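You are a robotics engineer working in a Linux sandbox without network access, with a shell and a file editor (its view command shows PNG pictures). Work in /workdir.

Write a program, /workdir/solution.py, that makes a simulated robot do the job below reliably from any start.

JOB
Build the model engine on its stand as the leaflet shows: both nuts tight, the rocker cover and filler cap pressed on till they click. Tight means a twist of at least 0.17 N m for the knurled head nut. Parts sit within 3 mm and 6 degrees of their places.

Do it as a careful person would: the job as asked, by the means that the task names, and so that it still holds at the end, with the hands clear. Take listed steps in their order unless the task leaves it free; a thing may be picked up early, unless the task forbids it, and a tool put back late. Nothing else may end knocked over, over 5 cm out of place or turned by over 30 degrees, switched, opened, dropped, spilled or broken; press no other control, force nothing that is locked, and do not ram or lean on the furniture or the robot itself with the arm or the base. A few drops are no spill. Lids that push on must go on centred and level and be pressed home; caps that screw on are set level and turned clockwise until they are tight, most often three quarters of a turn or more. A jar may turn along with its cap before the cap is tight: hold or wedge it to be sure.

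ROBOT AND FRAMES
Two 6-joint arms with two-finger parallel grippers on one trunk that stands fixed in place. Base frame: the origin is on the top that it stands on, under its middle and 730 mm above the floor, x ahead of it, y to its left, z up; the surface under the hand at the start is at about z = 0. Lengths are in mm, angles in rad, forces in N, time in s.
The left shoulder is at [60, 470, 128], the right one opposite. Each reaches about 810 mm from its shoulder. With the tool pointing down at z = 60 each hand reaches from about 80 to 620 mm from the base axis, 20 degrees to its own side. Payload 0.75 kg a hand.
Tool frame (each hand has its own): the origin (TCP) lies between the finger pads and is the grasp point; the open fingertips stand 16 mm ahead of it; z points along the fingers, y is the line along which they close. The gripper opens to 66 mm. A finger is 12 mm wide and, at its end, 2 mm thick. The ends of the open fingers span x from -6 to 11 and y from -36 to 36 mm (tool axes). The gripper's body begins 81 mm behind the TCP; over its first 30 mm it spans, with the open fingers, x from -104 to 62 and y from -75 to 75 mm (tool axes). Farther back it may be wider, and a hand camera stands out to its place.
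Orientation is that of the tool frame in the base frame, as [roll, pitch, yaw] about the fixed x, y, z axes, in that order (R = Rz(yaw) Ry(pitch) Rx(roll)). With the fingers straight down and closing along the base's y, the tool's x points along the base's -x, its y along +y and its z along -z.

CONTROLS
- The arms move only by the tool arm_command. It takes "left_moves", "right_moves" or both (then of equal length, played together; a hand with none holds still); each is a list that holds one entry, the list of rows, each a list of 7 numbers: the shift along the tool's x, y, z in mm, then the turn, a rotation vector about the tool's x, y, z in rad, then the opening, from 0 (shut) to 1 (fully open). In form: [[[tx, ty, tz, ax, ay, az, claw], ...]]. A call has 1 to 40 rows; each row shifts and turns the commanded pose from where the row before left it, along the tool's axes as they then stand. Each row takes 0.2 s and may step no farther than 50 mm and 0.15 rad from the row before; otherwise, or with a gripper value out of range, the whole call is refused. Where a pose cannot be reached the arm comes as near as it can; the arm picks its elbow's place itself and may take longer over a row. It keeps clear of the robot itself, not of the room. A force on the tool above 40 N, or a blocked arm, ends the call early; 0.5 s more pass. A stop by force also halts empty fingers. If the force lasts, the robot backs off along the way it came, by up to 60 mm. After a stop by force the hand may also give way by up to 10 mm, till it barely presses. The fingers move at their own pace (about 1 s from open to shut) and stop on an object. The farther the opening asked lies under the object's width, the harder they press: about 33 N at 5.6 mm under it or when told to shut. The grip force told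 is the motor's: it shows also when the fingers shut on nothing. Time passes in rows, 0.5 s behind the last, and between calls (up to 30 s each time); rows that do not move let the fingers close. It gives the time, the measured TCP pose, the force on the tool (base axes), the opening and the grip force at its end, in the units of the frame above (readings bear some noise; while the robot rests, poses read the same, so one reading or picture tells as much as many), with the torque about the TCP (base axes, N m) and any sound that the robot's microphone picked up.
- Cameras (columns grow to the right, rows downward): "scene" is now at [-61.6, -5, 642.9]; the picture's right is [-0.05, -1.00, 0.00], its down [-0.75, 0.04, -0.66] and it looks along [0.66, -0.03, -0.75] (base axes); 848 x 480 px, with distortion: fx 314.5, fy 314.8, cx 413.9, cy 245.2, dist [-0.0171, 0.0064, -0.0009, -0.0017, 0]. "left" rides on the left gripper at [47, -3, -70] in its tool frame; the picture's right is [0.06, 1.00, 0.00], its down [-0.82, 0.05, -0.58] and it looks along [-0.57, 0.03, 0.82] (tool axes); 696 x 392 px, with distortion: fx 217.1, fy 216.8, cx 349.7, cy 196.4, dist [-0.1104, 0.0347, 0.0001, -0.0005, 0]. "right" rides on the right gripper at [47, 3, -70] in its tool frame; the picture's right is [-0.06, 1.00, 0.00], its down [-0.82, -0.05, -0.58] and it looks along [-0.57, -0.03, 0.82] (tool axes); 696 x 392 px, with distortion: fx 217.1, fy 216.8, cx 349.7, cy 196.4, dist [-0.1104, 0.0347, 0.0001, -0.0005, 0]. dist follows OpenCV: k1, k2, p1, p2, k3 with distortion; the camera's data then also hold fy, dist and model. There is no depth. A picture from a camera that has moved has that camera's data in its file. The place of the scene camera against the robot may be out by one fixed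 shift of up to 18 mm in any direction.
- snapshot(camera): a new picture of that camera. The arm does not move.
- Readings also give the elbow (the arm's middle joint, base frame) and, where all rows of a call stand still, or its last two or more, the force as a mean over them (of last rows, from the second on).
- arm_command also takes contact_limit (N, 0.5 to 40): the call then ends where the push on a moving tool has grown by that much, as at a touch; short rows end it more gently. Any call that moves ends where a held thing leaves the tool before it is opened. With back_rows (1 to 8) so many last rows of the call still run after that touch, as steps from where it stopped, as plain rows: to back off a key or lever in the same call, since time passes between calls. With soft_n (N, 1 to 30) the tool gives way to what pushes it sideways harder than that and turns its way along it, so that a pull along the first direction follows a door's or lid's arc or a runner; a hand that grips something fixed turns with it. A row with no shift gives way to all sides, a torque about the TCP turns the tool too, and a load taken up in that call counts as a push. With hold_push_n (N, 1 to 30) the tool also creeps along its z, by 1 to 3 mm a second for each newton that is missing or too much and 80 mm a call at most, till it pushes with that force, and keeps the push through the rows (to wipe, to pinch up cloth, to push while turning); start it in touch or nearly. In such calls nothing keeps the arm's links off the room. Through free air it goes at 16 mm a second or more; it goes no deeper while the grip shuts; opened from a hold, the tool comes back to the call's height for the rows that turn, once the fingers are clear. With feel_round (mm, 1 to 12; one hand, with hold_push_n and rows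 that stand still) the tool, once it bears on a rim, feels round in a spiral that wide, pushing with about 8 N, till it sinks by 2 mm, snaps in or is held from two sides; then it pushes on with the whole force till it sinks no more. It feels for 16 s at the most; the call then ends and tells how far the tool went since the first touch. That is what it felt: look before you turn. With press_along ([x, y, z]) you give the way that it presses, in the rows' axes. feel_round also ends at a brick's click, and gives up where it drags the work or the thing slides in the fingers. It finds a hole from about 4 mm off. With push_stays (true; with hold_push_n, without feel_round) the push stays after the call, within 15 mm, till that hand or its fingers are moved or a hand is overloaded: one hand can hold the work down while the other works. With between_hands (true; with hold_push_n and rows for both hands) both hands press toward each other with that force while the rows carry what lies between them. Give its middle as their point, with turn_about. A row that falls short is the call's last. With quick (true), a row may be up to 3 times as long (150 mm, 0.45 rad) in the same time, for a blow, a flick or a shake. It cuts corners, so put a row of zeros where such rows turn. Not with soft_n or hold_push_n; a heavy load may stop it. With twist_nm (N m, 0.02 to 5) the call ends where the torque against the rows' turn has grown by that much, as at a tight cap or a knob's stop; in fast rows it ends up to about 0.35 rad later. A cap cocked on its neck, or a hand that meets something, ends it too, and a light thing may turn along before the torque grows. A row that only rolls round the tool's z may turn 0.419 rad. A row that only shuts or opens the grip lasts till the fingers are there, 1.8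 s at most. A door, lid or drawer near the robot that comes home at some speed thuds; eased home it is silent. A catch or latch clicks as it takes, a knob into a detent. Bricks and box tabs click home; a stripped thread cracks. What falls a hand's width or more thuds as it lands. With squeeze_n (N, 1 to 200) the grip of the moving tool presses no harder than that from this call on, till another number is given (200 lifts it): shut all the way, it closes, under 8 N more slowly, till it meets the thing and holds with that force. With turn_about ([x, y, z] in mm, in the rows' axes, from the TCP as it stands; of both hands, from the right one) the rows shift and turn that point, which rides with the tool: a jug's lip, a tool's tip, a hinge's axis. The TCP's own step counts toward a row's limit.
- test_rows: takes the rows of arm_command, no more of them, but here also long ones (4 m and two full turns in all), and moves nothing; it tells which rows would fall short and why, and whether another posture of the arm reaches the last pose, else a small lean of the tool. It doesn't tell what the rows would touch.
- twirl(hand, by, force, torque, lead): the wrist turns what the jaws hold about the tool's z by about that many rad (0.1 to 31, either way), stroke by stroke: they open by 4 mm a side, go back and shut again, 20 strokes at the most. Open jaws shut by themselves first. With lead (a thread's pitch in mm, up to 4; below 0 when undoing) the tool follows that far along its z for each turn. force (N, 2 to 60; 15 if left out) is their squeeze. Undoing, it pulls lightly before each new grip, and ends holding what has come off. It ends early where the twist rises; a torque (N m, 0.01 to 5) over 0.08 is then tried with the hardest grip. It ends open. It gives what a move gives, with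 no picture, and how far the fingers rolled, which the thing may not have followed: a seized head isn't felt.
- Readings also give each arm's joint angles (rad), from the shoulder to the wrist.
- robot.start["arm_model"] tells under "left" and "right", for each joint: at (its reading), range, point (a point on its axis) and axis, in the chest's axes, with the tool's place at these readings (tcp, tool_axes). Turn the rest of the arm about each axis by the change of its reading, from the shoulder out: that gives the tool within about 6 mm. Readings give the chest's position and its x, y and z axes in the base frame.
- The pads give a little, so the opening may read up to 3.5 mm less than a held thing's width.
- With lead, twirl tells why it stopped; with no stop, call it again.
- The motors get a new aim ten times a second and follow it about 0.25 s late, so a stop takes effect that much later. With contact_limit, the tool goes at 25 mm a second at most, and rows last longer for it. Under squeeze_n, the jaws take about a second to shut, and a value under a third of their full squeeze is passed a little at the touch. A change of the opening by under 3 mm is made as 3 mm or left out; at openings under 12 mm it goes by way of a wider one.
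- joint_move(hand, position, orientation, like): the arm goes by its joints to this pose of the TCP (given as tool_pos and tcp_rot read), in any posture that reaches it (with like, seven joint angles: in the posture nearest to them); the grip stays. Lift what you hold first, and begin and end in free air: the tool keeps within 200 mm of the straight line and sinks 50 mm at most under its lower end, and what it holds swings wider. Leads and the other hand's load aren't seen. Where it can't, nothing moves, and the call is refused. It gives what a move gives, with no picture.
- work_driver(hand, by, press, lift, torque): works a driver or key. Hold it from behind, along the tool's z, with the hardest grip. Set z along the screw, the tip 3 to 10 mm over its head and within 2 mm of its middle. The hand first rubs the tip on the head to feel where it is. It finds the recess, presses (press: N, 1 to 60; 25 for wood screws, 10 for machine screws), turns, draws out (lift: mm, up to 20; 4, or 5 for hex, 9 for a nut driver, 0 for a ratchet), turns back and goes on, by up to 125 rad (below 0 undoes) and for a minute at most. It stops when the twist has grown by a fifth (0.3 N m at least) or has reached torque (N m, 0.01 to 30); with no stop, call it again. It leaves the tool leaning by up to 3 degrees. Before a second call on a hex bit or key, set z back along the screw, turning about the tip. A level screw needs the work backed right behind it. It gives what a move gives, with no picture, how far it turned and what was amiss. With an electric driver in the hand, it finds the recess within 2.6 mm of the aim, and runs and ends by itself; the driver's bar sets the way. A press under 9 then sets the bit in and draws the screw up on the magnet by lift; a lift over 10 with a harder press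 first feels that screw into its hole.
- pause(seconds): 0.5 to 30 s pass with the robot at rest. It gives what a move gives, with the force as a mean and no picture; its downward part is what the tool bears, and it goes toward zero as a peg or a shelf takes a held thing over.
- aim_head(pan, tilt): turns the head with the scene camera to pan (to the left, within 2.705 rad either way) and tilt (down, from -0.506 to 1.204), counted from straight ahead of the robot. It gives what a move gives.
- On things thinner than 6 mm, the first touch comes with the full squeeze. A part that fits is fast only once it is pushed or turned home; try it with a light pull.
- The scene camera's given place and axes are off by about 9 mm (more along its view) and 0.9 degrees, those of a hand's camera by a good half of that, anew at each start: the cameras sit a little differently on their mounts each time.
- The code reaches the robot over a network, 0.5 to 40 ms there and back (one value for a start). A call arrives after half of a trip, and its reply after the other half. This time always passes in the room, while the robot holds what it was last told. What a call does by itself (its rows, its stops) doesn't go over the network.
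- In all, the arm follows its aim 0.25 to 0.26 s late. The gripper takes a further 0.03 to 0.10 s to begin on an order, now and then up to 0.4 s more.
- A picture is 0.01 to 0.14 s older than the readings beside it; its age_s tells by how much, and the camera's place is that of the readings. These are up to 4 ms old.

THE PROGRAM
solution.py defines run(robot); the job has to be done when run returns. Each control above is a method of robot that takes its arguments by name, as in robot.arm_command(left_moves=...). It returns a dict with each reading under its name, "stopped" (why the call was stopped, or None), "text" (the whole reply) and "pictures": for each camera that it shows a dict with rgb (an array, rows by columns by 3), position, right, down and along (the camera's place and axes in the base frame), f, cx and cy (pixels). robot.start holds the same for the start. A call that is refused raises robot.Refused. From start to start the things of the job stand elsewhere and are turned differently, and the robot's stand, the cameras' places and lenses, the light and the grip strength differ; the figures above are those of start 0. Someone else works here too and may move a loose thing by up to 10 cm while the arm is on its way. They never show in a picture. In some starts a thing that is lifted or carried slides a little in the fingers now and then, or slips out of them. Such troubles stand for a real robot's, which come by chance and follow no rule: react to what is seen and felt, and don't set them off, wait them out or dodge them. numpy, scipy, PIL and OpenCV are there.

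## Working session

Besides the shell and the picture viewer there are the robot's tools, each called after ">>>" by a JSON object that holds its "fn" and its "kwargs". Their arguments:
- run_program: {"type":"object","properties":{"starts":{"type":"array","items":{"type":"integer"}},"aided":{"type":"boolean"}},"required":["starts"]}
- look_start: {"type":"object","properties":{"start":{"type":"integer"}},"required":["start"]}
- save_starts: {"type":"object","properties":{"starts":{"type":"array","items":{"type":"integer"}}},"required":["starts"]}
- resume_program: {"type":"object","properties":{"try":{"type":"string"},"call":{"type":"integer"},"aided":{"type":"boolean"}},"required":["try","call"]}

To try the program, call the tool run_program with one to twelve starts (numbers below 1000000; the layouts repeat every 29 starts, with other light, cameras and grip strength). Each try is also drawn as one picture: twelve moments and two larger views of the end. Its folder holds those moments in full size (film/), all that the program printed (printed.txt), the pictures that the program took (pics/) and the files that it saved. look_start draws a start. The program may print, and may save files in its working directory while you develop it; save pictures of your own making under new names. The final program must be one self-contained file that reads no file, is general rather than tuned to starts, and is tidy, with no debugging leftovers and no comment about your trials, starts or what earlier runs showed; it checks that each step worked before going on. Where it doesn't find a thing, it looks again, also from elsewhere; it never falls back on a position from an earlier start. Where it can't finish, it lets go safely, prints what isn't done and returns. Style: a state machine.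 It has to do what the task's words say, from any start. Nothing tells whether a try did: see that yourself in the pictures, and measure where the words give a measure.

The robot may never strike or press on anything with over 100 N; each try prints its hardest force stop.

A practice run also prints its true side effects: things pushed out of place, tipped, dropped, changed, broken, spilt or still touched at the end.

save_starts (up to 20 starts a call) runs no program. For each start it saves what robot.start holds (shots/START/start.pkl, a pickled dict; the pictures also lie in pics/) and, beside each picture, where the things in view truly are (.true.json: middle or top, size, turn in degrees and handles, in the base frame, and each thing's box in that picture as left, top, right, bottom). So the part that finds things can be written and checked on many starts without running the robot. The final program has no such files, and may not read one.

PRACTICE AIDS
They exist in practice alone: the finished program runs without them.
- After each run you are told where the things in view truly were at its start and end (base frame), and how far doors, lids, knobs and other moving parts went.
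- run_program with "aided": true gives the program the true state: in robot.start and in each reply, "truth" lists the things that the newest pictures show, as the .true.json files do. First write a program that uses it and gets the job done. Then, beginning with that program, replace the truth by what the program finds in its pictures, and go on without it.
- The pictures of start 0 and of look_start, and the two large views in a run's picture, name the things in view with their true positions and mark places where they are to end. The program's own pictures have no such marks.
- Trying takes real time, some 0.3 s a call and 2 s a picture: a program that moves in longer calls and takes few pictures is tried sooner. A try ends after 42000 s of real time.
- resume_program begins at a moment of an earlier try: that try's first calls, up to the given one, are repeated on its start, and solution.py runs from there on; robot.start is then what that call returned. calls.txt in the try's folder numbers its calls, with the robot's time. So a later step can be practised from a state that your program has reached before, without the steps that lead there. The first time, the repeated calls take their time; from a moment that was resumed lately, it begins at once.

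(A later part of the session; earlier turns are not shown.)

```bash
cd /workdir && cat src/j_plan.py
```

```text
from i_finding import *
# ----------------------------------------------------------------------------
# Room for the hand, and ways through the air
# ----------------------------------------------------------------------------

PARKED = {'left': pose((270, 380, 230), DOWN), 'right': pose((300, -400, 230), DOWN)}


class Relief:
    """The height of everything on the table, in cells of 1 mm, widened by several margins."""

    CORNER, CELLS = np.array([-100.0, -700.0]), (850, 1400)
    MARGINS = (1, 3, 7, 14)
    CLUTTER, MAST = lattice((250, 400), (-700, 700), [150]), 55 * ring(12) + 700 * Z

    def __init__(self, world, *without, reserved=()):
        board = [lattice(*np.outer(BOARD_HALF, (-1, 1)), [BOARD_TOP]), self.CLUTTER] + FIXTURES.pieces()
        pieces = [apply(world.board.world, corners) for corners in board] + ROBOT.pieces() + [self.MAST, *reserved]
        pieces += [apply(part.world, corners) for part in {world.stand, world.leaflet, *world.present()} - {*without}
                   for corners in part.kind.shape.pieces() if not (part.mounted and part.name == 'gasket')]
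        heights = np.zeros(self.CELLS, np.int16)
        for corners in sorted(pieces, key=lambda corners: corners[:, 2].max()):
            hull = cv2.convexHull((corners[:, 1::-1] - self.CORNER[::-1]).round().astype(np.int32))
            cv2.fillConvexPoly(heights, hull, round(corners[:, 2].max()))
        self.maps = [cv2.dilate(heights, cv2.getStructuringElement(cv2.MORPH_ELLIPSE, (2 * m + 1,) * 2))
                     for m in self.MARGINS]

    def cells(self, points):
        cells = np.clip((points[..., :2] - self.CORNER + 0.5).astype(int), 0, np.array(self.CELLS) - 1)
        return cells[..., 0], cells[..., 1]

    def room(self, points, shyness=1.0):
        """The widest margin that the points keep; shyness is the share of it that they need below them too."""
        cells = self.cells(points)
        for margin, heights in zip(self.MARGINS[::-1], self.maps[::-1]):
            if (points[..., 2] - shyness * margin > heights[cells] - 0.6).all():
                return margin
        return 0

    def clearance(self, points):
        """How far points lie from the nearest thing that stands on the board or the table."""
        bare = self.maps[0] < BOARD_TOP + 3
        return cv2.distanceTransform(bare.astype(np.uint8), cv2.DIST_L2, 5)[self.cells(points)]


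def awkwardness(arm, relief, tool, rise, points):
    """A cost for working at a pose and coming to it from above; infinite where that can't be done."""
    if tool[2, 2] > -0.6 or abs(tool[2, 1]) > 0.35:
        return np.inf
    strain = arm.strain(pose(rise * Z) @ tool)
    if strain > 1:
        return np.inf
    strain = max(strain, arm.strain(tool))
    room = relief.room(apply(tool, points) + 3 * Z, np.clip((TIP - points[:, 2] - 8) / 40, 0, 1))
    if strain > 1 or not room:
        return np.inf
    return 2 * strain ** 2 + 3 / room + 0.1 * abs(arm.tool.motors_for(tool)[5]) + 3 * abs(tool[2, 1])


def lifted(arm, tool, height=0):
    """The pose raised to a height, and drawn in towards the shoulder as far as it takes to reach it."""
    tool = pose(max(height - tool[2, 3], 0) * Z) @ tool
    wrist = apply(tool, -arm.linkage.links[2] * Z) - arm.linkage.shoulder
    beyond = length(wrist[:2]) - np.sqrt(max((arm.WRIST_REACH - 0.5) ** 2 - wrist[2] ** 2, 0))
    return pose(-max(beyond, 0) * unit(wrist * (1, 1, 0))) @ tool


def air_way(arm, relief, goal, points):
    """Motor angles that go up as far as needed, across and down to the goal."""
    here, best = arm.tool.world, None
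    lowest = min(here[2, 3], goal[2, 3], 300)
    if length((goal - here)[:2, 3]) > 40:
        lowest = max(lowest, 80 - (points @ here[2, :3]).min())
    for height in np.arange(lowest, 330, 25):
        up, over = lifted(arm, here, height), lifted(arm, goal, height)
        shares = np.linspace(0, 1, 6)
        rise = [arm.tool.motors_for(blend(here, up, s)) for s in shares]
        fall = [arm.tool.motors_for(blend(over, goal, s)) for s in shares]
        way = np.vstack([rise[:-1], np.linspace(rise[-1], fall[0], 50), fall[1:]])
        tools = np.array([arm.tool.world_at(q) for q in way])
        rooms = [relief.room(apply(tool, points)) for tool in tools[5:-5]]
        cost = np.mean(1 / (np.array(rooms) + 0.01)) + height / 5000
        if best is None or cost < best[0]:
            best = cost, way, tools
        if min(rooms) == relief.MARGINS[-1]:
            break
    _, way, tools = best
    steps = np.array([twist_of(inverse(a) @ b) for a, b in zip(tools, tools[1:])])
    rows = np.r_[0, np.cumsum(np.maximum(length(steps[:, :3]) / 40, length(steps[:, 3:]) / 0.13) + 1e-6)]
    ticks = np.arange(int(rows[-1]) + 3)
    ticks = np.cumsum(np.minimum(np.minimum(ticks + 1, ticks[::-1] + 0.4), 2.4))
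    return np.array([np.interp(ticks / ticks[-1] * rows[-1], rows, q) for q in way.T]).T


def fly(world, arm, goal):
    """Takes a hand, with what it holds, through the air to a pose."""
    held = next((part for part in world.present() if part.parent is arm.tool), None)
    points = hand_points(round(max(arm.width, arm.opening)))
    if held:
        points = np.vstack([points, apply(held.local, held.kind.shape.filling(10))])
    arm.follow(air_way(arm, Relief(world, held), goal, points), 1)


def park(world, but=None):
    for arm in world.arms:
        if arm is not but and length((arm.tool.world - PARKED[arm.side])[:3, 3]) > 45:
            fly(world, arm, PARKED[arm.side])


def viewpoint(world, place, lowest=85, unlike=(), subject=None):
    """An arm and a pose from which its camera sees a place from close by, and not from where it was seen before."""
    options, relief = [], Relief(world)
    screens = [(part.kind.shape, inverse(part.world)) for part in world.present()
               if part is not subject and length(part.middle - place) < 160]
    around = place + 12 * ring(6)
    for arm in world.arms:
        for turn, lean, height in lattice((0, -50, 50, -100, 100, -140, 140), (0, 20, 35), lowest + np.r_[0, 30, 80]):
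            axes = rot(bearing(place - arm.linkage.shoulder) * Z) @ rot(-lean * DEG * Y) @ rot(turn * DEG * Z) @ DOWN
            tool = lifted(arm, pose(place + height * Z - axes @ (-0.15 * height, 0, height) * (1, 1, 0), axes))
            eye = (tool @ arm.camera.local)[:3, 3]
            cost = awkwardness(arm, relief, tool, 0, hand_points(WIDEST) + 15 * Z) + length(eye - place) / 50
            cost += lean / 60 + length((tool - arm.tool.world)[:3, 3]) / 700 + abs(turn) / 300
            cost += sum(3 * shape.hides(apply(into, around), apply(into, eye), 0).mean() for shape, into in screens)
            cost += sum(5 * max(0.7 - length(unit(eye - place) - unit(old - place)), 0) for old in unlike)
            options.append((cost, arm, tool))
    options.sort(key=lambda option: option[0])
    return next(((arm, tool) for cost, arm, tool in options if cost < np.inf and arm.may_go(tool)), (None, None))


def visit(world, place, *focus, **how):
    """Looks at a place with a hand's camera; gives nothing where none can get there."""
    arm, tool = viewpoint(world, place, **how)
    if arm:
        park(world, arm)
        arm.opening = WIDEST
        fly(world, arm, tool)
        return world.look(arm, *focus)


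# ----------------------------------------------------------------------------
# Planning how to take a part and where to put it
# ----------------------------------------------------------------------------


@dataclass(eq=False)
class Grasp:
    tool: np.ndarray    # the tool's pose in the part's frame
    cost: float


def grasps_of(kind, leans):
    """The hand leans about the line of closing; beyond 30 degrees it takes a part by the very tips."""
    grasps = []
    for lean in np.multiply(leans, DEG):
        depth = (kind.pinch - kind.lowest - 5 * abs(np.sin(lean))) / np.cos(lean) if abs(lean) < 31 * DEG else 5.0
        tool = pose(kind.pinch * Z, DOWN @ rot(lean * Y)) @ pose((-2.5, 0, depth - TIP))
        grasps.append(Grasp(tool, 3 * abs(lean)))
    return grasps


def opening_for(kind):
    return min(kind.width + (10 if kind.name == 'head' else 14), WIDEST)


@dataclass
class Move:
    """A part's way from one pose to another in one grip."""
    cost: float = np.inf
    part: Part = None
    arm: Arm = None
    grasp: Grasp = None
    start: np.ndarray = None
    goal: np.ndarray = None
    mounts: bool = False


def cheapest(moves):
    return min([Move(), *moves], key=lambda move: move.cost)


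class Planner:
    def __init__(self, world, part, seat=None):
        self.world, self.part, self.kind, self.seat = world, part, part.kind, seat
        self.relief = Relief(world, part)
        self.grasps = grasps_of(part.kind, (0, 10, -10, 20, -20, 30, -30) + (40, -40) * (part.kind.ways == 2))

    def easiest(self, arm, grasp, choices, opening, rise):
        """Of some poses of the part, each with a cost of its own, the easiest in a grasp."""
        best = np.inf, None
        for cost, place in choices:
            if cost + 0.25 < best[0]:
                cost += awkwardness(arm, self.relief, place @ grasp.tool, rise, hand_points(opening))
                if cost < best[0] and arm.may_go(place @ grasp.tool):
                    best = cost, place
        return best

    def takings(self, start, grasps):
        """The ways to pick the part up from a pose."""
        if self.kind.ways == ROUND and abs(start[2, 2]) < 0.99:
            start = start @ spin(bearing(start[2]))
        choices = [(0, start @ turn) for turn in self.kind.alike]
        for arm, grasp in product(self.world.arms, grasps):
            cost, place = self.easiest(arm, grasp, choices, opening_for(self.kind), 40)
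            if cost < np.inf:
                yield Move(cost, self.part, arm, grasp, place)

    @cached_property
    def mountings(self):
        kind = self.kind
        choices = [(0, self.seat @ pose(kind.rest * Z) @ turn) for turn in kind.alike]
        return {(arm, grasp): self.easiest(arm, grasp, choices, kind.width + 7, kind.depth - kind.rest + 13)
                for arm, grasp in product(self.world.arms, self.grasps)}

    def direct(self, start):
        moves = []
        for move in self.takings(start, self.grasps):
            cost, goal = self.mountings[move.arm, move.grasp]
            moves.append(replace(move, cost=move.cost + cost + move.grasp.cost, goal=goal, mounts=True))
        return cheapest(moves)

    def free_places(self, reserved):
        places, relief = apply(self.world.board.world, BOARD_GRID), Relief(self.world, self.part, reserved=reserved)
        to_edge = (BOARD_HALF - np.abs(BOARD_GRID[:, :2])).min(1)
        room, chosen = np.minimum(relief.clearance(places), to_edge + 10) - self.kind.size, []
        while len(chosen) < 8 and room.max() > (28 if len(chosen) > 3 else 8):
            chosen.append(places[room.argmax()])
            room[length(places - chosen[-1]) < 75] = 0
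        return chosen

    def resting(self, place, tilt):
        """The part's poses at a place, with a tilt, for all headings."""
        axes = rot(tilt * Y)
        tilted = pose(-(self.kind.shape.corners @ axes.T)[:, 2].min() * Z - axes[0, 2] * self.kind.pinch * X, axes)
        return [pose(place) @ spin(heading * DEG) @ tilted for heading in range(0, 360, 15)]

    def set_down(self, takings, choices):
        choices, best = sorted(choices, key=lambda choice: choice[0]), Move()
        for move in takings:
            if move.cost < best.cost:
                cost, goal = self.easiest(move.arm, move.grasp, choices, opening_for(self.kind), 40)
                if goal is not None:
                    cost += sum(4 * (1 + (end @ move.grasp.tool)[2, 2]) for end in (move.start, goal))
                    best = cheapest([best, replace(move, cost=move.cost + cost, goal=goal)])
        return best

    def detour(self, *reserved):
        """A move that stands the part up where it can be mounted from, or else lays it where it can be stood up."""
        kind, places = self.kind, self.free_places(reserved)
        round_grasps = grasps_of(kind, np.arange(-180, 180, 7.5))
        takings = list(self.takings(self.part.world, round_grasps if kind.ways == ROUND else self.grasps))
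        foot = length(kind.shape.corners[kind.shape.corners[:, 2] < 1, :2]).min()
        slack = min(0.35 * np.arctan2(foot, kind.height / 2), 15 * DEG)
        upright = []
        for place in places:
            onward = self.direct(pose(place) @ spin(bearing(self.seat[:3, 0]))).cost
            for share in (0, 0.5, -0.5, 1, -1) if kind.ways == ROUND else [0]:
                upright += [(onward + 1.5 * abs(share) + length(place - self.part.middle) / 600, goal)
                            for goal in self.resting(place, share * slack)]
        move = self.set_down(takings, upright)
        if move.cost < 9 or kind.ways != ROUND:
            return move
        halfway = grasps_of(kind, (45, -45))
        lying = [(2 * cheapest(self.takings(goal, halfway)).cost, goal) for place in places
                 for goal in self.resting(place, 90 * DEG)]
        laid = self.set_down(takings, lying + [(cost, goal @ spin(np.pi)) for cost, goal in lying])
        return cheapest([move, replace(laid, cost=laid.cost + 6)])

    def next_move(self):
        if tilt_of(self.part.world) < 7 * DEG:
            move = self.direct(self.part.world)
            if move.cost < 6 or self.kind.has_holder:
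                return move
            return cheapest([move, self.detour()])
        return self.detour()


FINGERTIP = np.array([2.5, WIDEST / 2 + 2, TIP])


def piston_push(world, mouth):
    """An arm, its axes and the fingertip with which it can go down a bore."""
    relief, options = Relief(world), []
    for arm, side, lean, heading in product(world.arms, (-1, 1), (0, 12, -12), range(0, 360, 15)):
        tip, axes = FINGERTIP * (1, side, 1), mouth[:3, :3] @ rot(heading * DEG * Z) @ DOWN @ rot(lean * DEG * Y)
        tool = pose(mouth[:3, 3] - axes @ tip, axes)
        travel = twist_of(inverse(arm.tool.world) @ tool)
        cost = awkwardness(arm, relief, pose(5 * Z) @ tool, 25, hand_points(WIDEST)) + abs(lean) / 10
        options.append((cost + length(travel[:3]) / 400 + length(travel[3:]) / 8, arm, axes, tip))
    cost, arm, axes, tip = min(options, key=lambda option: option[0])
    return arm if cost < np.inf else None, axes, tip


def over_nut(seat, roll):
    """The tool's pose for turning a nut, with the fingertips about as high as the valve gear."""
    return seat @ pose((6 + TIP) * Z) @ spin(roll) @ pose(NIL, DOWN)


def outward(arm, seat):
    return bearing(seat[:3, 3] - arm.linkage.shoulder) - bearing(seat[:3, 0])


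def turning_strain(arm, seat):
    return arm.strain(pose(10 * Z) @ over_nut(seat, outward(arm, seat)))


class StandPlanner:
    """Plans a small shift of the stand, where the large parts and the nuts could not be reached on it otherwise."""

    SHIFTS, TURNS = np.vstack([r * ring(24) for r in (20, 30, 42, 60, 80)]), (0, 12, -12, 24, -24, 36, -36)
    BULK, SUPPORTS = STAND.shape.filling(10), np.vstack([0.9 * STAND.shape.corners[:8:2], NIL])

    def __init__(self, world):
        self.world, self.start, self.needs = world, world.stand.world, []
        self.small = [part for part in world.present() if part.kind.ways == ROUND]
        self.relief = Relief(world, world.stand, *self.small)
        for part in world.present():
            if part.kind.host == 'stand' and part.kind.ways != ROUND:
                planner, over = Planner(world, part), pose(part.kind.seats[0]) @ pose((part.kind.depth + 15) * Z)
                self.needs.append([(move.arm, over @ turn @ move.grasp.tool) for turn in part.kind.alike
                                   for move in planner.takings(part.world, planner.grasps)])

    def strain(self, place):
        nuts = [min(turning_strain(arm, place @ pose((x, 0, HEAD_TOP))) for arm in self.world.arms) for x in STUDS]
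        return max(nuts + [min(arm.strain(place @ tool) for arm, tool in need) for need in self.needs if need])

    def stays_level(self, place):
        """Neither its feet nor its middle may come up to the board's edge, from either side."""
        before, after = (np.array([self.world.edge_near(point)[1] for point in apply(end, self.SUPPORTS)])
                         for end in (self.start, place))
        return (after * np.sign(before) > np.minimum(np.abs(before), (12, 12, 12, 12, 40)) - 1).all()

    def swept(self, place):
        return np.vstack([apply(blend(self.start, place, share), self.BULK) for share in (0.5, 1)])

    def in_the_way(self, place):
        swept = self.swept(place)[:, None, :2]
        return [part for part in self.small if length(part.middle - place[:3, 3]) < 200
                and length(swept - apply(part.world, part.kind.shape.corners)[:, :2]).min() < 9]

    def next_move(self, bearable):
        """The shift, or first the move of a small part that is in its way; none while the strain is bearable."""
        world, now, choices = self.world, self.strain(self.start), []
        if now < bearable:
            return Move()
        for shift, turn in product(self.SHIFTS, self.TURNS):
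            goal = pose(self.start[:3, 3] + shift, rot(turn * DEG * Z) @ self.start[:3, :3])
            room = self.stays_level(goal) and self.relief.room(self.swept(goal) + 6 * Z, 0)
            if room >= 7 and (after := self.strain(goal)) < min(now - 0.1, 0.9):
                choices.append((4 * after ** 2 + length(shift) / 40 + abs(turn) / 25 + 7 / room
                                + 3 * (len(self.in_the_way(goal)) + (length(shift) > 45) + (abs(turn) > 25)), goal))
        planner = Planner(world, world.stand)
        planner.relief = Relief(world)
        takings = list(planner.takings(self.start, planner.grasps))
        planner.relief = self.relief
        move = planner.set_down(takings, choices)
        if move.arm and (obstacles := self.in_the_way(move.goal)):
            return Planner(world, obstacles[0], move.goal @ pose(STUD_TOP * Z)).detour(self.swept(move.goal))
        return move
```

```bash
cd /workdir && cat dev/sub.py && cat dev/harness.py && cat dev/x_job.py && cat dev/x_drop.py
```

```text
import re
def path(p): return '/workdir/src/'+p+'.py' if '/' not in p else p
def sub(p,a,b,n=1):
    p=path(p);s=open(p).read();assert a in s,(p,a);open(p,'w').write(s.replace(a,b) if n==0 else s.replace(a,b,n))
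def redef(p,name,new,nth=0):
    """replace a def/class (by name) with new text ('' deletes)"""
    p=path(p);L=open(p).read().split('\n');i=[i for i,l in enumerate(L) if re.match(rf'\s*(def|class) {name}\b',l)][nth];ind=len(L[i])-len(L[i].lstrip());j=i+1
    while j<len(L) and (not L[j].strip() or len(L[j])-len(L[j].lstrip())>ind): j+=1
    if new:
        while not L[j-1].strip(): j-=1
    L[i:j]=new.strip('\n').split('\n') if new else [];open(p,'w').write('\n'.join(L).rstrip('\n')+'\n')
import sys,pickle,time,os,traceback,glob
import numpy as np
sys.path[:0]=['/workdir/src']
import h_world as hw
np.set_printoptions(suppress=True,linewidth=220,precision=1)
class Rec:
    def __init__(s,robot,n=0):
        s._r=robot;s.Refused=robot.Refused;s.n=n;s.calls=[];s.views=[];s.truth=robot.start.get('truth') or [];s.start={k:v for k,v in robot.start.items() if k!='truth'};s.clock=robot.start.get('clock',0);s.t0=time.time()
    def __getattr__(s,name):
        if name.startswith('_'): raise AttributeError(name)
        def f(**k):
            s.n+=1;t0=time.time()
            try: r=dict(getattr(s._r,name)(**k))
            except s.Refused as e: print(f'  [{s.n}] REFUSED',name,e);raise
            t=r.pop('truth',None)
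            if t and name=='snapshot': s.truth=t
            s.clock=r.get('clock',s.clock);s.calls.append((s.n,name,k,{a:b for a,b in r.items() if a!='pictures'},t,time.time()-t0))
            extra={a:b for a,b in r.items() if not a.startswith(('left','right','chest','head','clock','text','pictures','stopped','stops so','taken','every row'))}
            if r.get('stopped') or extra: print(f'  [{s.n}] {name}',r.get('stopped'),extra)
            return r
        return f
    def __reduce__(s): return (current,())
REC=[None]
def current(): return REC[0]
_vi=hw.View.__init__
def vi(self,world,camera,data):
    _vi(self,world,camera,data);r=REC[0]
    if r is not None:
        flush();r.last=(r.n,'scene' if camera is world.scene else [a.side for a in world.arms if a.camera is camera][0],self)
def flush():
    r=REC[0];l=r.__dict__.pop('last',None)
    if l: r.views.append((l[0],l[1],[(p.name,f.outline.pixels.astype('f4'),getattr(f,'hits',None),f.share,f.surprise,f.relative,getattr(f,'good',None)) for p,f in l[2].fits.items() if f.count>=14],l[2].camera.world))
hw.View.__init__=vi
def fits(v): return ' '.join(f'{p.name[-6:]}:{f.count},{f.share:.2f},{f.surprise:.1f}'+('' if getattr(f,'good',1) else '!') for p,f in v.fits.items() if f.count>=14)
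def checkpoint(obj): os.makedirs('ck',exist_ok=True);pickle.dump(obj,open(f'ck/{REC[0].n}.pkl','wb'))
def main(robot,body,resume=None):
    sys.stdout=open('log.txt','w',buffering=1);r=REC[0]=Rec(robot,resume[1] if resume else 0)
    try: body(r,pickle.load(open(f'/workdir/runs/{resume[0]}/ck/{resume[1]}.pkl','rb')) if resume else None)
    except Exception: traceback.print_exc(file=sys.stdout);print('CRASH',file=sys.__stdout__)
    flush();pickle.dump((r.calls,r.views),open('rec.pkl','wb'));print('END',r.n,r.clock,round(time.time()-r.t0),round(time.process_time()))
from harness import *
from m_job import *
import harness,m_job
from mech import tname,tpose
def truth(p):
    r=REC[0];c=p.middle;ts=[t for t in r.truth if tname(t['name'])==p.name]
    me=f"me {apply(p.world,(-8*(p.name=='stand'),3.5*(p.name=='head'),p.kind.height/2))} z{p.world[2,3]:.1f} y{bearing(p.world[:3,0])/DEG:.1f} T{tilt_of(p.world)/DEG:.1f}"
    if not ts: return me
    t=min(ts,key=lambda t:length(t['centre']-c));return me+f" | true {t['centre']} {t['foot_top_z']} y{t['yaw']} T{t['tilt']}"
_look=World.look
def look(s,arm,*focus):
    v=_look(s,arm,*focus);print(f'  [{REC[0].n}] look {arm.side[0] if arm else "s"}',fits(v));return v
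World.look=look
_adopt=Scout.adopt
def adopt(s,v,b):
    p=_adopt(s,v,b);print(f'  ADOPT {p.name} {b.merit:.2f}',p.found,truth(p));return p
Scout.adopt=adopt
_insp=Scout.inspect
def inspect(s,place): print('  inspect',place.place);return _insp(s,place)
Scout.inspect=inspect
STOP=[None]
def wrapped(name):
    f=getattr(Job,name)
    def g(s):
        r=REC[0];h=s.handling
        if r.calls and r.calls[-1][1] in('snapshot','arm_command','pause','test_rows'): checkpoint((s,name))
        print(f'== [{r.n}] t={r.clock:.0f} real={time.time()-r.t0:.0f} {name.upper()}',s.steps[0][0].name if s.steps else '',truth(h.part) if h else '')
        if name=='pick': m=h.move;print(f'   move {h.part.name} {m.arm.side} cost {m.cost:.1f} mounts {m.mounts} lean {[round(180-tilt_of(e@m.grasp.tool)/DEG) for e in (m.start,m.goal)]} goal {m.goal[:3,3]} T{tilt_of(m.goal)/DEG:.0f}')
        if STOP[0] and STOP[0](s,name): print('STOPPED BY TEST');return None
        return f(s)
    g.__name__=name;setattr(Job,name,g)
for n in 'survey calibrate search choose pick drag set_down insert push screw tighten check recover finish review'.split():
    if hasattr(Job,n): wrapped(n)
def relink(job):
    K={k.name:k for k in KINDS+[STAND,BOARD,LEAFLET]};w=job.world
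    for p in w.parts+[w.stand,w.board,w.leaflet]: p.kind=K[p.name]
    for m in w.belief.members:
        if isinstance(getattr(m,'parent',None),Ground): m.parent=GROUND
    al=[(k,s) for k in KINDS for s in k.seats];job.steps=al[len(al)-len(job.steps):]
    if job.handling: job.handling.kind=job.handling.part.kind
    fresh=Job.__new__(Job)
    for k,v in getattr(Job,'DEV_DEFAULTS',{}).items(): job.__dict__.setdefault(k,v)
def body(robot,obj):
    job,name=obj or (Job(robot),'survey')
    if obj: relink(job)
    job.run(getattr(job,name))
    print('LEFT',[k.name for k,_ in job.steps],job.trouble,file=sys.__stdout__)
# lets go of each part once on its way, to exercise the recovery
from x_job import *
import x_job
START=int(os.getcwd().split('start')[-1]) if 'start' in os.getcwd() else 0
rng=np.random.default_rng(START);done=set();JOB=[None]
WHICH=[lambda name:{'block':START%2==0,'head':START%2==1}.get(name,True)]
Job.MOST_PLACES=12
_carry=Handling.carry
def carry(s):
    key=len(JOB[0].steps);arm=s.arm
    if key not in done and WHICH[0](s.kind.name):
        done.add(key)
        def play(rows,**how):
            del arm.play
            k=rng.integers(1,max(len(rows)-2,2));n=len(rows)
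            arm.play([r[:6]+[min(1,(arm.width+14)/66) if i>=k else r[6]] for i,r in enumerate(rows[:k+2])]);arm.play([[0.]*7])
            arm.aim,arm.aim_known=arm.motors,False
            print(f'DROP {s.kind.name} row {k}/{n} at',arm.reading[:3,3].round())
            raise Stopped('test drop')
        arm.play=play
    return _carry(s)
Handling.carry=carry
def hook(job,name):
    JOB[0]=job
x_job.STOP[0]=hook
def skip(job):
    kind=job.steps[0][0];print('SKIP',kind.name,job.trouble)
    if kind.name in('block','head'): return None
    for p in job.world.parts:
        if p.kind is kind and (not p.found or (job.handling and p is job.handling.part)) and not p.held:
            p.put(GROUND,pose((0,0,-900)),spread(1,1));p.found=p.mounted=True;break
    job.steps.pop(0)
    if kind.name=='rocker cover': job.steps.pop(0)
    job.handling,job.setbacks,job.moves=None,0,0
    return job.choose
_search=Job.search
def search(job):
    try: return _search(job)
    finally:
        if len(job.steps) in done:
            st=inverse(job.world.stand.world);ts={}
            for c in REC[0].calls[-60:]:
                t=[t for t in c[4] or [] if tname(t['name'])==job.steps[0][0].name]
                if len(t)>=len(ts): ts=t
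            print('LIES',job.steps[0][0].name,'missing' if job.scout.missing() else 'found',*[f"{t['centre']} rel{apply(st,t['centre'])[:2].round()} T{t['tilt']}" for t in ts])
search.__name__='search';Job.search=search
_choose=Job.choose
def choose(job):
    if job.steps and len(job.steps) in done and job.steps[0][0] in job.scout.missing() and job.setbacks: return skip(job)
    return _choose(job)
Job.choose=choose
_recover=Job.recover
def recover(job):
    if job.setbacks>=2 and not(job.handling and job.handling.part.held): return skip(job)
    return _recover(job)
Job.recover=recover
def screw(job):
    job.handling.rise(40);job.steps.pop(0);job.handling,job.setbacks,job.moves=None,0,0
    return job.choose
Job.screw=screw
```

```bash
cd /workdir && cat src/a_geometry.py src/b_shape.py
```

```text
"""Builds the model engine on its stand, in the order of the leaflet.

The parts are found, and then followed, by fitting their known shapes to the edges in the pictures. One Kalman filter
holds their poses together with the errors of the arms and the cameras, so that each picture also calibrates the robot.
The job itself is the state machine at the end of the file.
"""

import re
from dataclasses import dataclass, replace
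from functools import cache, cached_property
from itertools import product

import cv2
import numpy as np
from scipy.spatial.transform import Rotation

# ----------------------------------------------------------------------------
# Poses: 4 x 4 matrices, in mm
# ----------------------------------------------------------------------------

DEG = np.pi / 180
X, Y, Z = np.eye(3)
NIL = np.zeros(3)
DOWN = np.diag([-1.0, 1.0, -1.0])


def rot(vector):
    return cv2.Rodrigues(np.array(vector, float))[0]


def rotvec(matrix):
    return Rotation.from_matrix(matrix).as_rotvec()


def pose(place=NIL, axes=np.eye(3)):
    m = np.eye(4)
    m[:3, :3], m[:3, 3] = axes, place
    return m


def inverse(m):
    return pose(-m[:3, :3].T @ m[:3, 3], m[:3, :3].T)


def apply(m, points):
    return np.asarray(points, float) @ m[:3, :3].T + m[:3, 3]


def nudge(twist):
    """The pose for a shift and a rotation vector."""
    return pose(twist[:3], rot(twist[3:]))


def twist_of(m):
    return np.r_[m[:3, 3], rotvec(m[:3, :3])]


def adjoint(m):
    """Carries a small twist from the inner frame of a pose to its outer frame."""
    a = np.zeros((6, 6))
    a[:3, :3] = a[3:, 3:] = m[:3, :3]
    a[:3, 3:] = cross(m[:3, 3], m[:3, :3].T).T
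    return a


def cross(a, b):
    return a[..., [1, 2, 0]] * b[..., [2, 0, 1]] - a[..., [2, 0, 1]] * b[..., [1, 2, 0]]


def length(v):
    return np.sqrt(np.einsum('...i,...i', v, v))


def unit(v):
    return v / (length(v)[..., None] + 1e-12)


def bearing(v):
    return np.arctan2(v[1], v[0])


def swing(a, b):
    """The shortest rotation vector that takes direction a to direction b."""
    axis = cross(a, b)
    return unit(axis) * np.arctan2(length(axis), np.dot(a, b))


def lattice(*levels):
    return np.stack(np.meshgrid(*levels, indexing='ij'), -1).reshape(-1, len(levels))


def ring(count):
    angles = np.arange(count) * 2 * np.pi / count
    return np.c_[np.cos(angles), np.sin(angles), np.zeros(count)]


def spin(angle):
    return pose(NIL, rot(angle * Z))


def blend(a, b, share):
    """The pose that far along the straight way from a to b."""
    return a @ nudge(share * twist_of(inverse(a) @ b))


def tilt_of(m):
    return np.arccos(np.clip(m[2, 2], -1, 1))
from a_geometry import *
# ----------------------------------------------------------------------------
# Shapes: the edges by which a part is found in a picture, and its bulk
# ----------------------------------------------------------------------------

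LIGHT, DARK, RED, YELLOW, BLUE, NOT_GREEN, ANY = range(7)
INKS = np.array([[.33, .33, .33], [-.33, -.33, -.33], [1, -1, 0], [.5, .5, -1], [-1, 0, 1], [.7, -.9, .7],
                 [.33, .33, .33]])
GREY, SCARLET, COPPER, BROWN, BRASS, NAVY = np.array(
    [[0, 0, 0], [24, -12, -12], [17, -3, -14], [8, -2, -6], [14, 7, -21], [-16, -3, 19]]) / 100


class Shape:
    """Edge points run anticlockwise round a face, which has more of their ink than what lies outside.

    A point counts where its face is turned to the camera and its back face is not.
    An edge with a radius is the outline of a rod or a rounded corner about that line.
    """

    def __init__(self):
        self.rows, self.paints = np.zeros((0, 15)), np.zeros((0, 9))
        self.boxes, self.drums, self.ribs = [], [], None

    def points(self, places, tangents, ink, face=NIL, back=NIL, radius=0.0):
        rows = np.zeros((len(places), 15))
        rows[:, 0:3], rows[:, 3:6], rows[:, 6:9], rows[:, 9:12] = places, tangents, face, back
        rows[:, 12:] = radius, ink, len(self.rows)
        self.rows = np.vstack([self.rows, rows])

    def line(self, a, b, count, ink, **how):
        a, b = np.array(a, float), np.array(b, float)
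        self.points(a + np.outer(np.linspace(0, 1, count + 2)[1:-1], b - a), unit(b - a), ink, **how)

    def circle(self, x, y, z, r, count, ink, which='top', radius=0.0):
        """A level circle: on a 'top' or 'under' face, the outline of a 'far' rim or a 'foot', a 'band' round it,
        or the band at its upper 'end' while the top is turned away."""
        out, sign = ring(count), 1 if which in ('top', 'far') else -1
        places, tangents = (x, y, z - sign * radius) + out * (r - radius), cross(Z, out)
        if which in ('top', 'under'):
            self.points(places, sign * tangents, ink, sign * Z)
        elif which in ('band', 'end'):
            self.points(places, tangents, ink, out, Z * (which == 'end'))
        else:
            self.points(places, sign * tangents, ink, sign * Z, out, radius)
            self.points(places, -sign * tangents, ink, out, sign * Z, radius)

    def patch(self, places, normals, tint):
        """Points of its surface that have a tint."""
        self.paints = np.vstack([self.paints, np.hstack(np.broadcast_arrays(places, normals, tint))])

    def sleeve(self, heights, r, tint):
        for z in heights:
            self.patch(z * Z + r * ring(12), ring(12), tint)

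    def rod(self, x, y, z0, z1, r, count, ink):
        self.line((x, y, z0), (x, y, z1), count, ink, radius=r)
        self.line((x, y, z1), (x, y, z0), count, ink, radius=r)

    def rectangle(self, x0, x1, y0, y1, z, counts, ink, which='top', radius=0.0):
        """A level rectangle, of the same three kinds as a circle."""
        z += radius if which == 'foot' else -radius
        x0, x1, y0, y1 = x0 + radius, x1 - radius, y0 + radius, y1 - radius
        corners = [(x0, y0, z), (x1, y0, z), (x1, y1, z), (x0, y1, z)]
        for i, out in enumerate((-Y, X, Y, -X)):
            a, b = corners[i], corners[(i + 1) % 4]
            if which == 'foot':
                self.line(a, b, counts[i % 2], ink, face=out, radius=radius)
            else:
                self.line(a, b, counts[i % 2], ink, face=Z, back=out if which == 'far' else NIL, radius=radius)

    def uprights(self, x0, x1, y0, y1, z0, z1, count, ink, radius=0.0):
        """The upright edges of a box, where they are its outline."""
        x0, x1, y0, y1 = x0 + radius, x1 - radius, y0 + radius, y1 - radius
        sides = (-X, -Y, X, Y, -X)
        for i, (x, y) in enumerate([(x0, y0), (x1, y0), (x1, y1), (x0, y1)]):
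            self.line((x, y, z0), (x, y, z1), count, ink, face=sides[i], back=sides[i + 1], radius=radius)
            self.line((x, y, z1), (x, y, z0), count, ink, face=sides[i + 1], back=sides[i], radius=radius)

    def box(self, x0, x1, y0, y1, z0, z1):
        self.boxes.append(np.array([[x0, y0, z0], [x1, y1, z1]], float))

    def drum(self, x, y, r, z0, z1):
        self.drums.append((x, y, r, z0, z1))

    def pieces(self):
        """The corners of each convex piece of its bulk."""
        return ([lattice(*box.T) for box in self.boxes]
                + [np.vstack([(x, y, z) + r * ring(16) for z in (z0, z1)]) for x, y, r, z0, z1 in self.drums])

    @cached_property
    def corners(self):
        return np.vstack(self.pieces())

    def filling(self, spacing):
        """Points throughout its bulk."""
        points = [lattice(*(np.linspace(a, b, int((b - a) / spacing) + 2) for a, b in box.T)) for box in self.boxes]
        for corners in self.pieces()[len(self.boxes):]:
            middle = corners.mean(0)
            points += [corners, middle + (corners - middle) * (0.5, 0.5, 1), middle + (corners - middle) * (1, 1, 0.3)]
        return np.vstack(points)

    def edges(self, eye):
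        """The edge points as seen from the eye, and which of them are turned to it."""
        places, tangents, radius = self.rows[:, 0:3], self.rows[:, 3:6], self.rows[:, 12:13]
        view = eye - places
        across = view - tangents * (view * tangents).sum(1)[:, None]
        sine = np.minimum(radius / length(across)[:, None], 1)
        out = unit(cross(tangents, across)) * np.sqrt(1 - sine ** 2) + unit(across) * sine
        face, back = ((unit(view) * self.rows[:, i:i + 3]).sum(1) for i in (6, 9))
        shown = ((face > 0.05) | ~self.rows[:, 6:9].any(1)) & (back <= 0.05) & (length(across) > 0.2 * length(view))
        return places + radius * out, shown

    def hides(self, points, eye, grow):
        """Which points lie behind or in this shape's bulk, grown by a margin."""
        ray = eye - points
        ray[np.abs(ray) < 1e-9] = 1e-9
        hidden = np.zeros(len(points), bool)
        for low, high in self.boxes:
            t0, t1 = (low - grow - points) / ray, (high + grow - points) / ray
            hidden |= np.maximum(np.minimum(t0, t1).max(1), 0) < np.minimum(np.maximum(t0, t1).min(1), 1)
        for x, y, r, z0, z1 in self.drums:
            off = points[:, :2] - (x, y)
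            a, b = (ray[:, :2] ** 2).sum(1), (off * ray[:, :2]).sum(1)
            root = np.sqrt(np.maximum(b * b - a * ((off * off).sum(1) - (r + grow) ** 2), 0))
            t0, t1 = (z0 - grow - points[:, 2]) / ray[:, 2], (z1 + grow - points[:, 2]) / ray[:, 2]
            enter = np.maximum(np.maximum((-b - root) / a, np.minimum(t0, t1)), 0)
            hidden |= enter < np.minimum(np.minimum((root - b) / a, np.maximum(t0, t1)), 1)
        return hidden
```

```bash
cd /workdir && cat src/c_kit.py
```

```text
from b_shape import *
# ----------------------------------------------------------------------------
# The kit. Each part's origin is the middle of its underside; the stand's lies
# under the middle of the engine, with x away from the radiator.
# ----------------------------------------------------------------------------

BOARD_TOP, RISERS, FEET = 9.0, 8.5, 4.0
BOARD_HALF = np.array([160.0, 380.0])
STUDS, STUD_TIP = (-56.0, 56.0), 10.5  # the place of each, and the length of its thinner end
BORES = {-37.5: 17.0, -12.5: 10.0, 12.5: 10.0, 37.5: 17.0}  # the place of each, and the height of its floor
PLATE = (-65, 65, -26, 26)
BASE_TOP, DECK_TOP, BLOCK_TOP, GASKET_TOP, HEAD_TOP, STUD_TOP = 16.0, 44.0, 86.0, 87.5, 107.5, 121.0


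def board_shape():
    s = Shape()
    s.rectangle(-160, 160, -380, 380, BOARD_TOP, (50, 110), NOT_GREEN)
    return s


def fixtures_shape():
    """What is fixed to the board: the radiator's holder, the gasket's risers and a peg."""
    s = Shape()
    s.box(52, 128, 314, 346, 0, 21)
    for y in (187, 237):
        s.box(12, 48, y - 4, y + 4, 0, BOARD_TOP + RISERS)
    s.drum(44, -329, 7, 0, 23)
    return s


def leaflet_shape():
    """The card that leans back from its foot behind the board."""
    s = Shape()
    top = np.array([161.0, 0.0, 256.0])
    corners = [216 * Y, -216 * Y, top - 216 * Y, top + 216 * Y]
    for i in range(4):
        s.line(corners[i], corners[(i + 1) % 4], 40, LIGHT)
    for step in range(24):
        s.box(top[0] * step / 24, top[0], -216, 216, 0, top[2] * (step + 1) / 24)
    return s


def robot_shape():
    """The feet of the arms and of the camera's mast, in the base frame."""
    s = Shape()
    for y in (-465, 470):
        s.drum(40, y, 122, 0, 25)
        s.drum(50, y, 75, 0, 170)
    s.drum(0, 0, 55, 0, 30)
    s.drum(-5, 0, 42, 0, 250)
    return s


def stand_shape():
    s = Shape()
    base = (-111.8, 95.8, -57.7, 57.7)
    s.box(*base, FEET, BASE_TOP)
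    s.rectangle(*base, BASE_TOP, (40, 22), RED, 'far', 1.5)
    s.rectangle(*base, FEET, (40, 22), DARK, 'foot', 1.5)
    s.box(-109, -85, -33, 33, BASE_TOP, 26.2)
    s.rectangle(-109, -85, -33, 33, 26.2, (8, 22), LIGHT)
    s.rectangle(-104.4, -89.6, -28.3, 28.3, 26.2, (6, 20), DARK)
    s.drum(-52, -42, 13.6, BASE_TOP, 26.4)
    s.circle(-52, -42, 26.4, 13.6, 28, LIGHT)
    s.circle(-52, -42, 26.4, 10.0, 24, DARK)
    s.box(-66, 66, -26, 26, 40, DECK_TOP)
    s.box(-58, 58, -21, 21, BASE_TOP, DECK_TOP)
    for side in (-1, 1):
        s.line((-60, 25.8 * side, DECK_TOP), (60, 25.8 * side, DECK_TOP), 16, ANY)
        for x in (-22, 40):
            s.rectangle(x - 5.7, x + 5.7, *sorted((31.6 * side, 18 * side)), 25.6, (4, 5), LIGHT)
    for x in STUDS:
        s.drum(x, 0, 2.8, DECK_TOP, STUD_TOP)
        s.rod(x, 0, DECK_TOP, 120, 2.75, 20, ANY)
    s.box(66, 78, -27, 27, 18, 72)
    s.box(78, 92, -21, 21, 24, 66)
    s.box(-72, -66, -16, 16, 24, 82)
    s.box(-82, -77, -23, 23, 42, 86)
    return s


def block_shape():
    s = Shape()
    s.box(*PLATE, 0, 42)
    s.rectangle(*PLATE, 42, (36, 16), RED)
    s.rectangle(*PLATE, 0.2, (30, 14), RED, 'foot')
    s.uprights(*PLATE, 0, 42, 12, RED)
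    for x in BORES:
        s.circle(x, 0, 42, 10.3, 24, DARK)
    for x in STUDS:
        s.circle(x, 0, 42, 3.5, 12, DARK)
    s.patch(lattice((-50, -25, 0, 25, 50), (-19, 19), [42]), Z, SCARLET)
    for side in (-1, 1):
        s.patch(lattice((-50, -25, 0, 25, 50), [26 * side], (8, 34)), side * Y, SCARLET)
    return s


def gasket_shape():
    s = Shape()
    s.box(*PLATE, -0.5, 1.5)
    s.rectangle(*PLATE, 1.5, (36, 16), RED, 'far')
    s.rectangle(*PLATE, 0.5, (36, 16), RED, 'foot')
    for x in BORES:
        s.circle(x, 0, 1.5, 10.25, 24, ANY)
    for x in STUDS:
        s.circle(x, 0, 1.5, 3.45, 12, ANY)
    s.patch(lattice((-50, -25, 0, 25, 50), (-19, 19), [1.5]), Z, COPPER)
    return s


def head_shape():
    s = Shape()
    s.box(*PLATE, 0, 20)
    s.rectangle(*PLATE, 20, (36, 16), LIGHT)
    s.uprights(*PLATE, 0, 20, 5, ANY)
    s.rectangle(*PLATE, 0, (20, 10), ANY, 'foot')
    for x in STUDS:
        s.circle(x, 0, 20, 3.55, 14, DARK)
    rail = (-33.4, 33.4, -11.4, 11.4)
    s.box(*rail, 19, 27)
    s.rectangle(*rail, 27, (24, 10), DARK, 'far')
    s.rectangle(*rail, 20, (24, 10), DARK, 'foot')
    s.drum(0, 44, 9.4, 8, 28)
    s.drum(0, 44, 5.3, 27, 38)
    s.rod(0, 44, 13, 28, 9.4, 8, YELLOW)
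    s.rod(0, 44, 29, 38, 5.3, 4, YELLOW)
    s.circle(0, 44, 28, 9.4, 18, YELLOW, 'far')
    s.circle(0, 44, 38, 5.3, 16, ANY)
    s.box(-24, 24, 26, 40, 8, 15)
    s.drum(28, -38.5, 7.7, 3, 15.5)
    s.drum(28, -38.5, 4, 14, 27)
    s.rod(28, -38.5, 3, 15.5, 7.7, 5, RED)
    s.circle(28, -38.5, 15.5, 7.7, 18, RED, 'far')
    s.circle(28, -38.5, 27, 4, 14, ANY)
    s.box(-31, 31, -43, -26, 4, 12)
    s.patch(lattice((-45, 0, 45), (-19, 19), [20]), Z, GREY)
    s.patch((0, 44, 28) + 7 * ring(6), Z, BRASS)
    return s


def cover_shape():
    s = Shape()
    body = (-39, 39, -17, 17)
    s.box(*body, 0, 17)
    s.rectangle(*body, 17, (30, 14), RED, 'far', 1.5)
    s.rectangle(*body, 0, (30, 14), RED, 'foot', 1.5)
    s.uprights(*body, 1, 16, 5, RED, 1.5)
    s.drum(0, 0, 4.3, 16, 23)
    s.circle(0, 0, 22.6, 4.3, 16, ANY, 'far')
    s.circle(0, 0, 17, 4.3, 16, ANY, 'band')
    s.rod(0, 0, 17, 22.6, 4.3, 3, ANY)
    s.patch(lattice((-36, -8, 8, 36), (-14, 14), [17]), Z, SCARLET)
    return s


def radiator_shape():
    s = Shape()
    tank, core = (-6.7, 6.7, -28, 28), (-6.1, 6.1, -27.1, 27.1)
    s.box(*tank, 73.5, 86.5)
    s.drum(0, 0, 4, 85, 90)
    s.rectangle(*tank, 86.5, (6, 22), YELLOW, 'far', 2)
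    s.rectangle(*tank, 73.5, (6, 22), YELLOW, 'foot', 2)
    s.uprights(*tank, 74.5, 85.5, 4, YELLOW, 2)
    s.box(*core, 0, 75)
    s.uprights(*core, 13, 73.5, 16, ANY)
    s.rectangle(*core, 12, (4, 16), BLUE, 'foot')
    s.box(*tank, 1, 11)
    s.rectangle(*tank, 0, (4, 16), YELLOW, 'foot', 2)
    s.patch(lattice([0], (-22, -11, 11, 22), [86.5]), Z, BRASS)
    return s


def piston_shape():
    s = Shape()
    s.drum(0, 0, 10, 0, 23.6)
    s.circle(0, 0, 23.4, 5.46, 24, DARK)
    s.circle(0, 0, 24, 9.9, 28, ANY, 'far', 1.0)
    s.circle(0, 0, 21.4, 9.9, 24, LIGHT, 'band')
    s.rod(0, 0, 1, 23, 9.7, 6, ANY)
    s.circle(0, 0, 0, 9.9, 16, ANY, 'foot', 1.0)
    s.circle(0, 0, 0, 9.1, 32, LIGHT, 'under')
    s.circle(0, 0, 15.8, 9.9, 16, DARK, 'band')
    s.patch(24 * Z + 2.5 * ring(8), Z, BROWN)
    s.sleeve((5, 12), 10, GREY)
    return s


def crown_shape():
    """All that shows of a piston in its bore."""
    s = Shape()
    s.drum(0, 0, 10, 0, 23.6)
    s.circle(0, 0, 23.4, 5.46, 24, DARK)
    return s


def lying_piston_shape():
    """Polished faces that stand upright mirror the table, so a fallen part shows other edges."""
    s = Shape()
    s.drum(0, 0, 9, 0, 23.6)
    s.rod(0, 0, 0, 16, 9.6, 10, LIGHT)
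    for z, count, ink in ((0.5, 32, LIGHT), (16.2, 20, DARK), (21.5, 20, LIGHT)):
        s.circle(0, 0, z, 9.5, count, ink, 'band')
    s.circle(0, 0, 23.5, 9.5, 32, DARK, 'end')
    s.circle(0, 0, 24.1, 5.46, 24, DARK)
    s.sleeve((5, 12), 10, GREY)
    s.ribs = np.arange(15.5, 21.5, 0.5)
    return s


def filter_shape():
    s = Shape()
    s.drum(0, 0, 9.8, 0, 31)
    s.drum(0, 0, 7, 29, 34)
    s.circle(0, 0, 33.7, 9.6, 28, BLUE, 'far', 3.5)
    s.rod(0, 0, 1, 18, 9.6, 8, BLUE)
    s.rod(0, 0, 24.3, 30, 9.6, 4, BLUE)
    s.circle(0, 0, 24.3, 9.7, 24, DARK, 'band')
    s.circle(0, 0, 18.1, 10, 24, LIGHT, 'band')
    s.circle(0, 0, 0.3, 9.6, 24, BLUE, 'foot', 1.0)
    s.patch(34 * Z + 3 * ring(4), Z, NAVY)
    s.sleeve((4, 13, 28), 9.7, NAVY)
    return s


def nut_shape():
    s = Shape()
    s.drum(0, 0, 11.4, 4, 14)
    s.drum(0, 0, 6.5, 0, 6)
    s.circle(0, 0, 14, 11.4, 32, YELLOW, 'far', 0.5)
    s.circle(0, 0, 14, 3.07, 16, DARK)
    s.rod(0, 0, 5, 13, 11.45, 4, YELLOW)
    s.circle(0, 0, 4.1, 11.4, 28, YELLOW, 'foot', 0.5)
    s.circle(0, 0, 0, 3.0, 16, DARK, 'under')
    s.circle(0, 0, 0, 6.5, 16, ANY, 'band')
    s.patch(14 * Z + 8 * ring(6), Z, BRASS)
    s.patch(4 * Z + 9 * ring(6), -Z, BRASS)
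    s.sleeve([9], 11.3, BRASS)
    return s


def cap_shape():
    s = Shape()
    s.drum(0, 0, 8.4, 0, 13.5)
    s.circle(0, 0, 14, 8.2, 28, YELLOW, 'far', 1.5)
    s.rod(0, 0, 2, 12, 8.3, 6, YELLOW)
    s.circle(0, 0, 1.2, 8.3, 28, YELLOW, 'foot', 0.5)
    s.circle(0, 0, 0, 4.3, 16, DARK, 'under')
    s.patch(14 * Z + np.vstack([0 * ring(4), 4 * ring(4)]), Z, BRASS)
    s.sleeve([7], 8.3, BRASS)
    return s


def stack_shape():
    s = Shape()
    s.drum(0, 0, 7.5, 0, 22)
    s.drum(0, 0, 9, 20, 45)
    s.drum(0, 0, 5.5, 43, 60)
    s.circle(0, 0, 60, 4.1, 18, DARK)
    s.circle(0, 0, 60, 5.55, 18, ANY, 'far')
    s.rod(0, 0, 50, 60, 5.55, 4, ANY)
    s.rod(0, 0, 21, 45, 8.9, 10, ANY)
    s.circle(0, 0, 45, 9, 24, ANY)
    s.rod(0, 0, 0, 16, 7.45, 6, ANY)
    s.circle(0, 0, 0, 7.45, 14, ANY, 'foot')
    s.sleeve((8, 28, 38, 55), 5.5, GREY)
    return s


def lying_stack_shape():
    s = Shape()
    s.drum(0, 0, 5, 0, 60)
    for low, high, r in ((0, 16, 6.7), (21, 45, 7.7), (50, 60, 4.8)):
        s.rod(0, 0, low, high, r, (high - low) // 2, LIGHT)
    s.circle(0, 0, 0, 7, 20, LIGHT, 'band')
    s.circle(0, 0, 60, 5, 20, DARK, 'end')
    s.circle(0, 0, 60, 4.1, 18, DARK)
    s.sleeve((8, 28, 38, 55), 5.5, GREY)
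    s.ribs = np.r_[16:21:0.5, 45:50:0.5]
    return s


def cleaner_shape():
    s = Shape()
    s.drum(0, 0, 20.2, 0, 15)
    s.drum(0, 0, 12, 13, 17)
    s.circle(0, 0, 14.7, 21, 48, ANY, 'far', 1.0)
    s.circle(0, 0, 13.4, 21, 48, LIGHT, 'band')
    s.circle(0, 0, 0, 20.2, 36, DARK, 'foot')
    s.rod(0, 0, 0, 12, 20.2, 4, DARK)
    s.patch(16 * Z + 15 * ring(10), Z, GREY)
    s.sleeve([6], 20, GREY)
    return s


TIP, WIDEST = 16.5, 66.0
FINGER_TIP = np.array([[8.5, 0.3, 17.1], [-1.5, 0.0, 16.2]])
FINGER_ROOT = np.array([[18.6, 25.5, -36.5], [-25.4, 6.7, -49.2]])
FINGER_WINDOW = np.array([[5.3, 4.9, -20.9], [9.5, 6.9, -43.0], [21.8, 7.2, -55.8], [2.8, 6.9, -55.9]])


def fingers_shape(width):
    """The outlines of both fingers in the tool frame, as their own camera sees them."""
    s = Shape()
    for a, b, count in ((FINGER_ROOT[0], FINGER_TIP[0], 24), (*FINGER_TIP, 6), (FINGER_TIP[1], FINGER_ROOT[1], 24),
                        (*FINGER_WINDOW[:2], 8), (*FINGER_WINDOW[2:], 8)):
        a, b = a + Y * width / 2, b + Y * width / 2
        s.line(a, b, count, DARK)
        s.line(b * (1, -1, 1), a * (1, -1, 1), count, DARK)
    return s


def finger_points(width, side, back=0.0):
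    """Points over one finger, which widens and thickens from its tip; back widens it away from the camera."""
    depth, across, through = lattice(np.r_[0:20:4, 20:64:7, 95], np.linspace(0, 1, 5), np.linspace(0, 1, 3)).T
    low, high = np.maximum(-1.5 - back - 0.365 * depth, -27), np.interp(depth, (0, 53, 66), (8.5, 18.6, 28))
    inner, outer = 0.1 * depth, np.interp(depth, (0, 54), (2, 26))
    return np.c_[low + (high - low) * across, side * (width / 2 + inner + (outer - inner) * through), TIP - depth]


def palm_shape():
    """The gripper behind its fingers: rail, camera, bracket and wrist."""
    s = Shape()
    s.box(-38, 30, -77, 77, -102, -78)
    s.box(30, 62, -13, 13, -90, -66)
    s.box(-106, -38, -24, 24, -138, -95)
    s.box(-36, 36, -36, 36, -225, -102)
    return s


@cache
def hand_points(width):
    return np.vstack([finger_points(width, -1, 3), finger_points(width, 1, 3), palm_shape().filling(14)])


@dataclass(eq=False)
class Kind:
    """What there is to know of one sort of part."""
    name: str
    shape: Shape
    height: float
    ways: int               # in how many turns about z it looks the same
    width: float = 0        # between the fingers
    pinch: float = 0        # the height at which they take it
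    lowest: float = 0       # how far down its side their tips may reach
    host: str = ''          # what it goes onto
    seats: tuple = ()       # its places there
    depth: float = 0        # how far it slides in
    rest: float = 0         # how far over its seat it is let go
    force: float = 0        # how hard it may be pushed to make it start
    clicks: bool = False
    squeeze: float = 200
    lying: Shape = None
    sunk: Shape = None

    @cached_property
    def size(self):
        return length(self.shape.corners[:, :2]).max()

    @property
    def spans_studs(self):
        return self.size > STUDS[1]

    @property
    def has_holder(self):
        return self.name in ('gasket', 'radiator')

    def shape_at(self, world):
        return self.lying if self.lying and abs(world[2, 2]) < 0.7 else self.shape

    @cached_property
    def alike(self):
        return [spin(2 * np.pi * i / self.ways) for i in range(self.ways)]

    def most_like(self, world, model):
        """Of the poses that look the same as a given one, the nearest to a model."""
        if self.ways == ROUND:
            return pose(world[:3, 3], rot(swing(model[:3, 2], world[:3, 2])) @ model[:3, :3])
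        return max((world @ turn for turn in self.alike), key=lambda m: m[:3, 0] @ model[:3, 0])


def on_studs(height, xs=(0,)):
    return dict(host='stand', seats=tuple((x, 0, height) for x in xs), depth=STUD_TOP - height)


ROUND = 24
KINDS = [  # in the order of the leaflet
    Kind('radiator', radiator_shape(), 90, 2, 56, 79, 74, 'stand', ((-97, 0, BASE_TOP),), 10.3, force=10),
    Kind('oil filter', filter_shape(), 34, ROUND, 20, 25, 20, 'stand', ((-52, -42, BASE_TOP),), 10.6, force=20),
    Kind('block', block_shape(), 42, 2, 52, 31, 21, **on_studs(DECK_TOP)),
    Kind('piston', piston_shape(), 24, ROUND, 20, 16, 11, 'block', tuple((x, 0, 17) for x in BORES), 25, rest=15,
         force=20, lying=lying_piston_shape(), sunk=crown_shape()),
    Kind('gasket', gasket_shape(), 1.5, 2, 52, 0.7, -5, **on_studs(BLOCK_TOP), rest=12, squeeze=12),
    Kind('head', head_shape(), 27, 1, 23, 24, 20.5, **on_studs(GASKET_TOP)),
    Kind('nut', nut_shape(), 14, ROUND, 23, 9, 3, **on_studs(HEAD_TOP, STUDS), rest=6.3),
    Kind('rocker cover', cover_shape(), 17, 2, 34, 9, 3, 'head', ((0, 0, 20),), 7, force=20, clicks=True),
    Kind('filler cap', cap_shape(), 14, ROUND, 17, 7, 3, 'rocker cover', ((0, 0, 17),), 6, force=20, clicks=True),
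    Kind('exhaust stack', stack_shape(), 60, ROUND, 18, 33, 25, 'head', ((28, -38.5, 15.5),), 11.5,
         force=20, lying=lying_stack_shape()),
    Kind('air cleaner', cleaner_shape(), 18, ROUND, 41, 8, 3, 'head', ((0, 44, 28),), 10, force=20),
]
STAND = Kind('stand', stand_shape(), 60, 1, 52, 42, 36)
BOARD = Kind('board', board_shape(), BOARD_TOP, 2)
LEAFLET = Kind('leaflet', leaflet_shape(), 256, 1)
PALM, FIXTURES, ROBOT = palm_shape(), fixtures_shape(), robot_shape()
```

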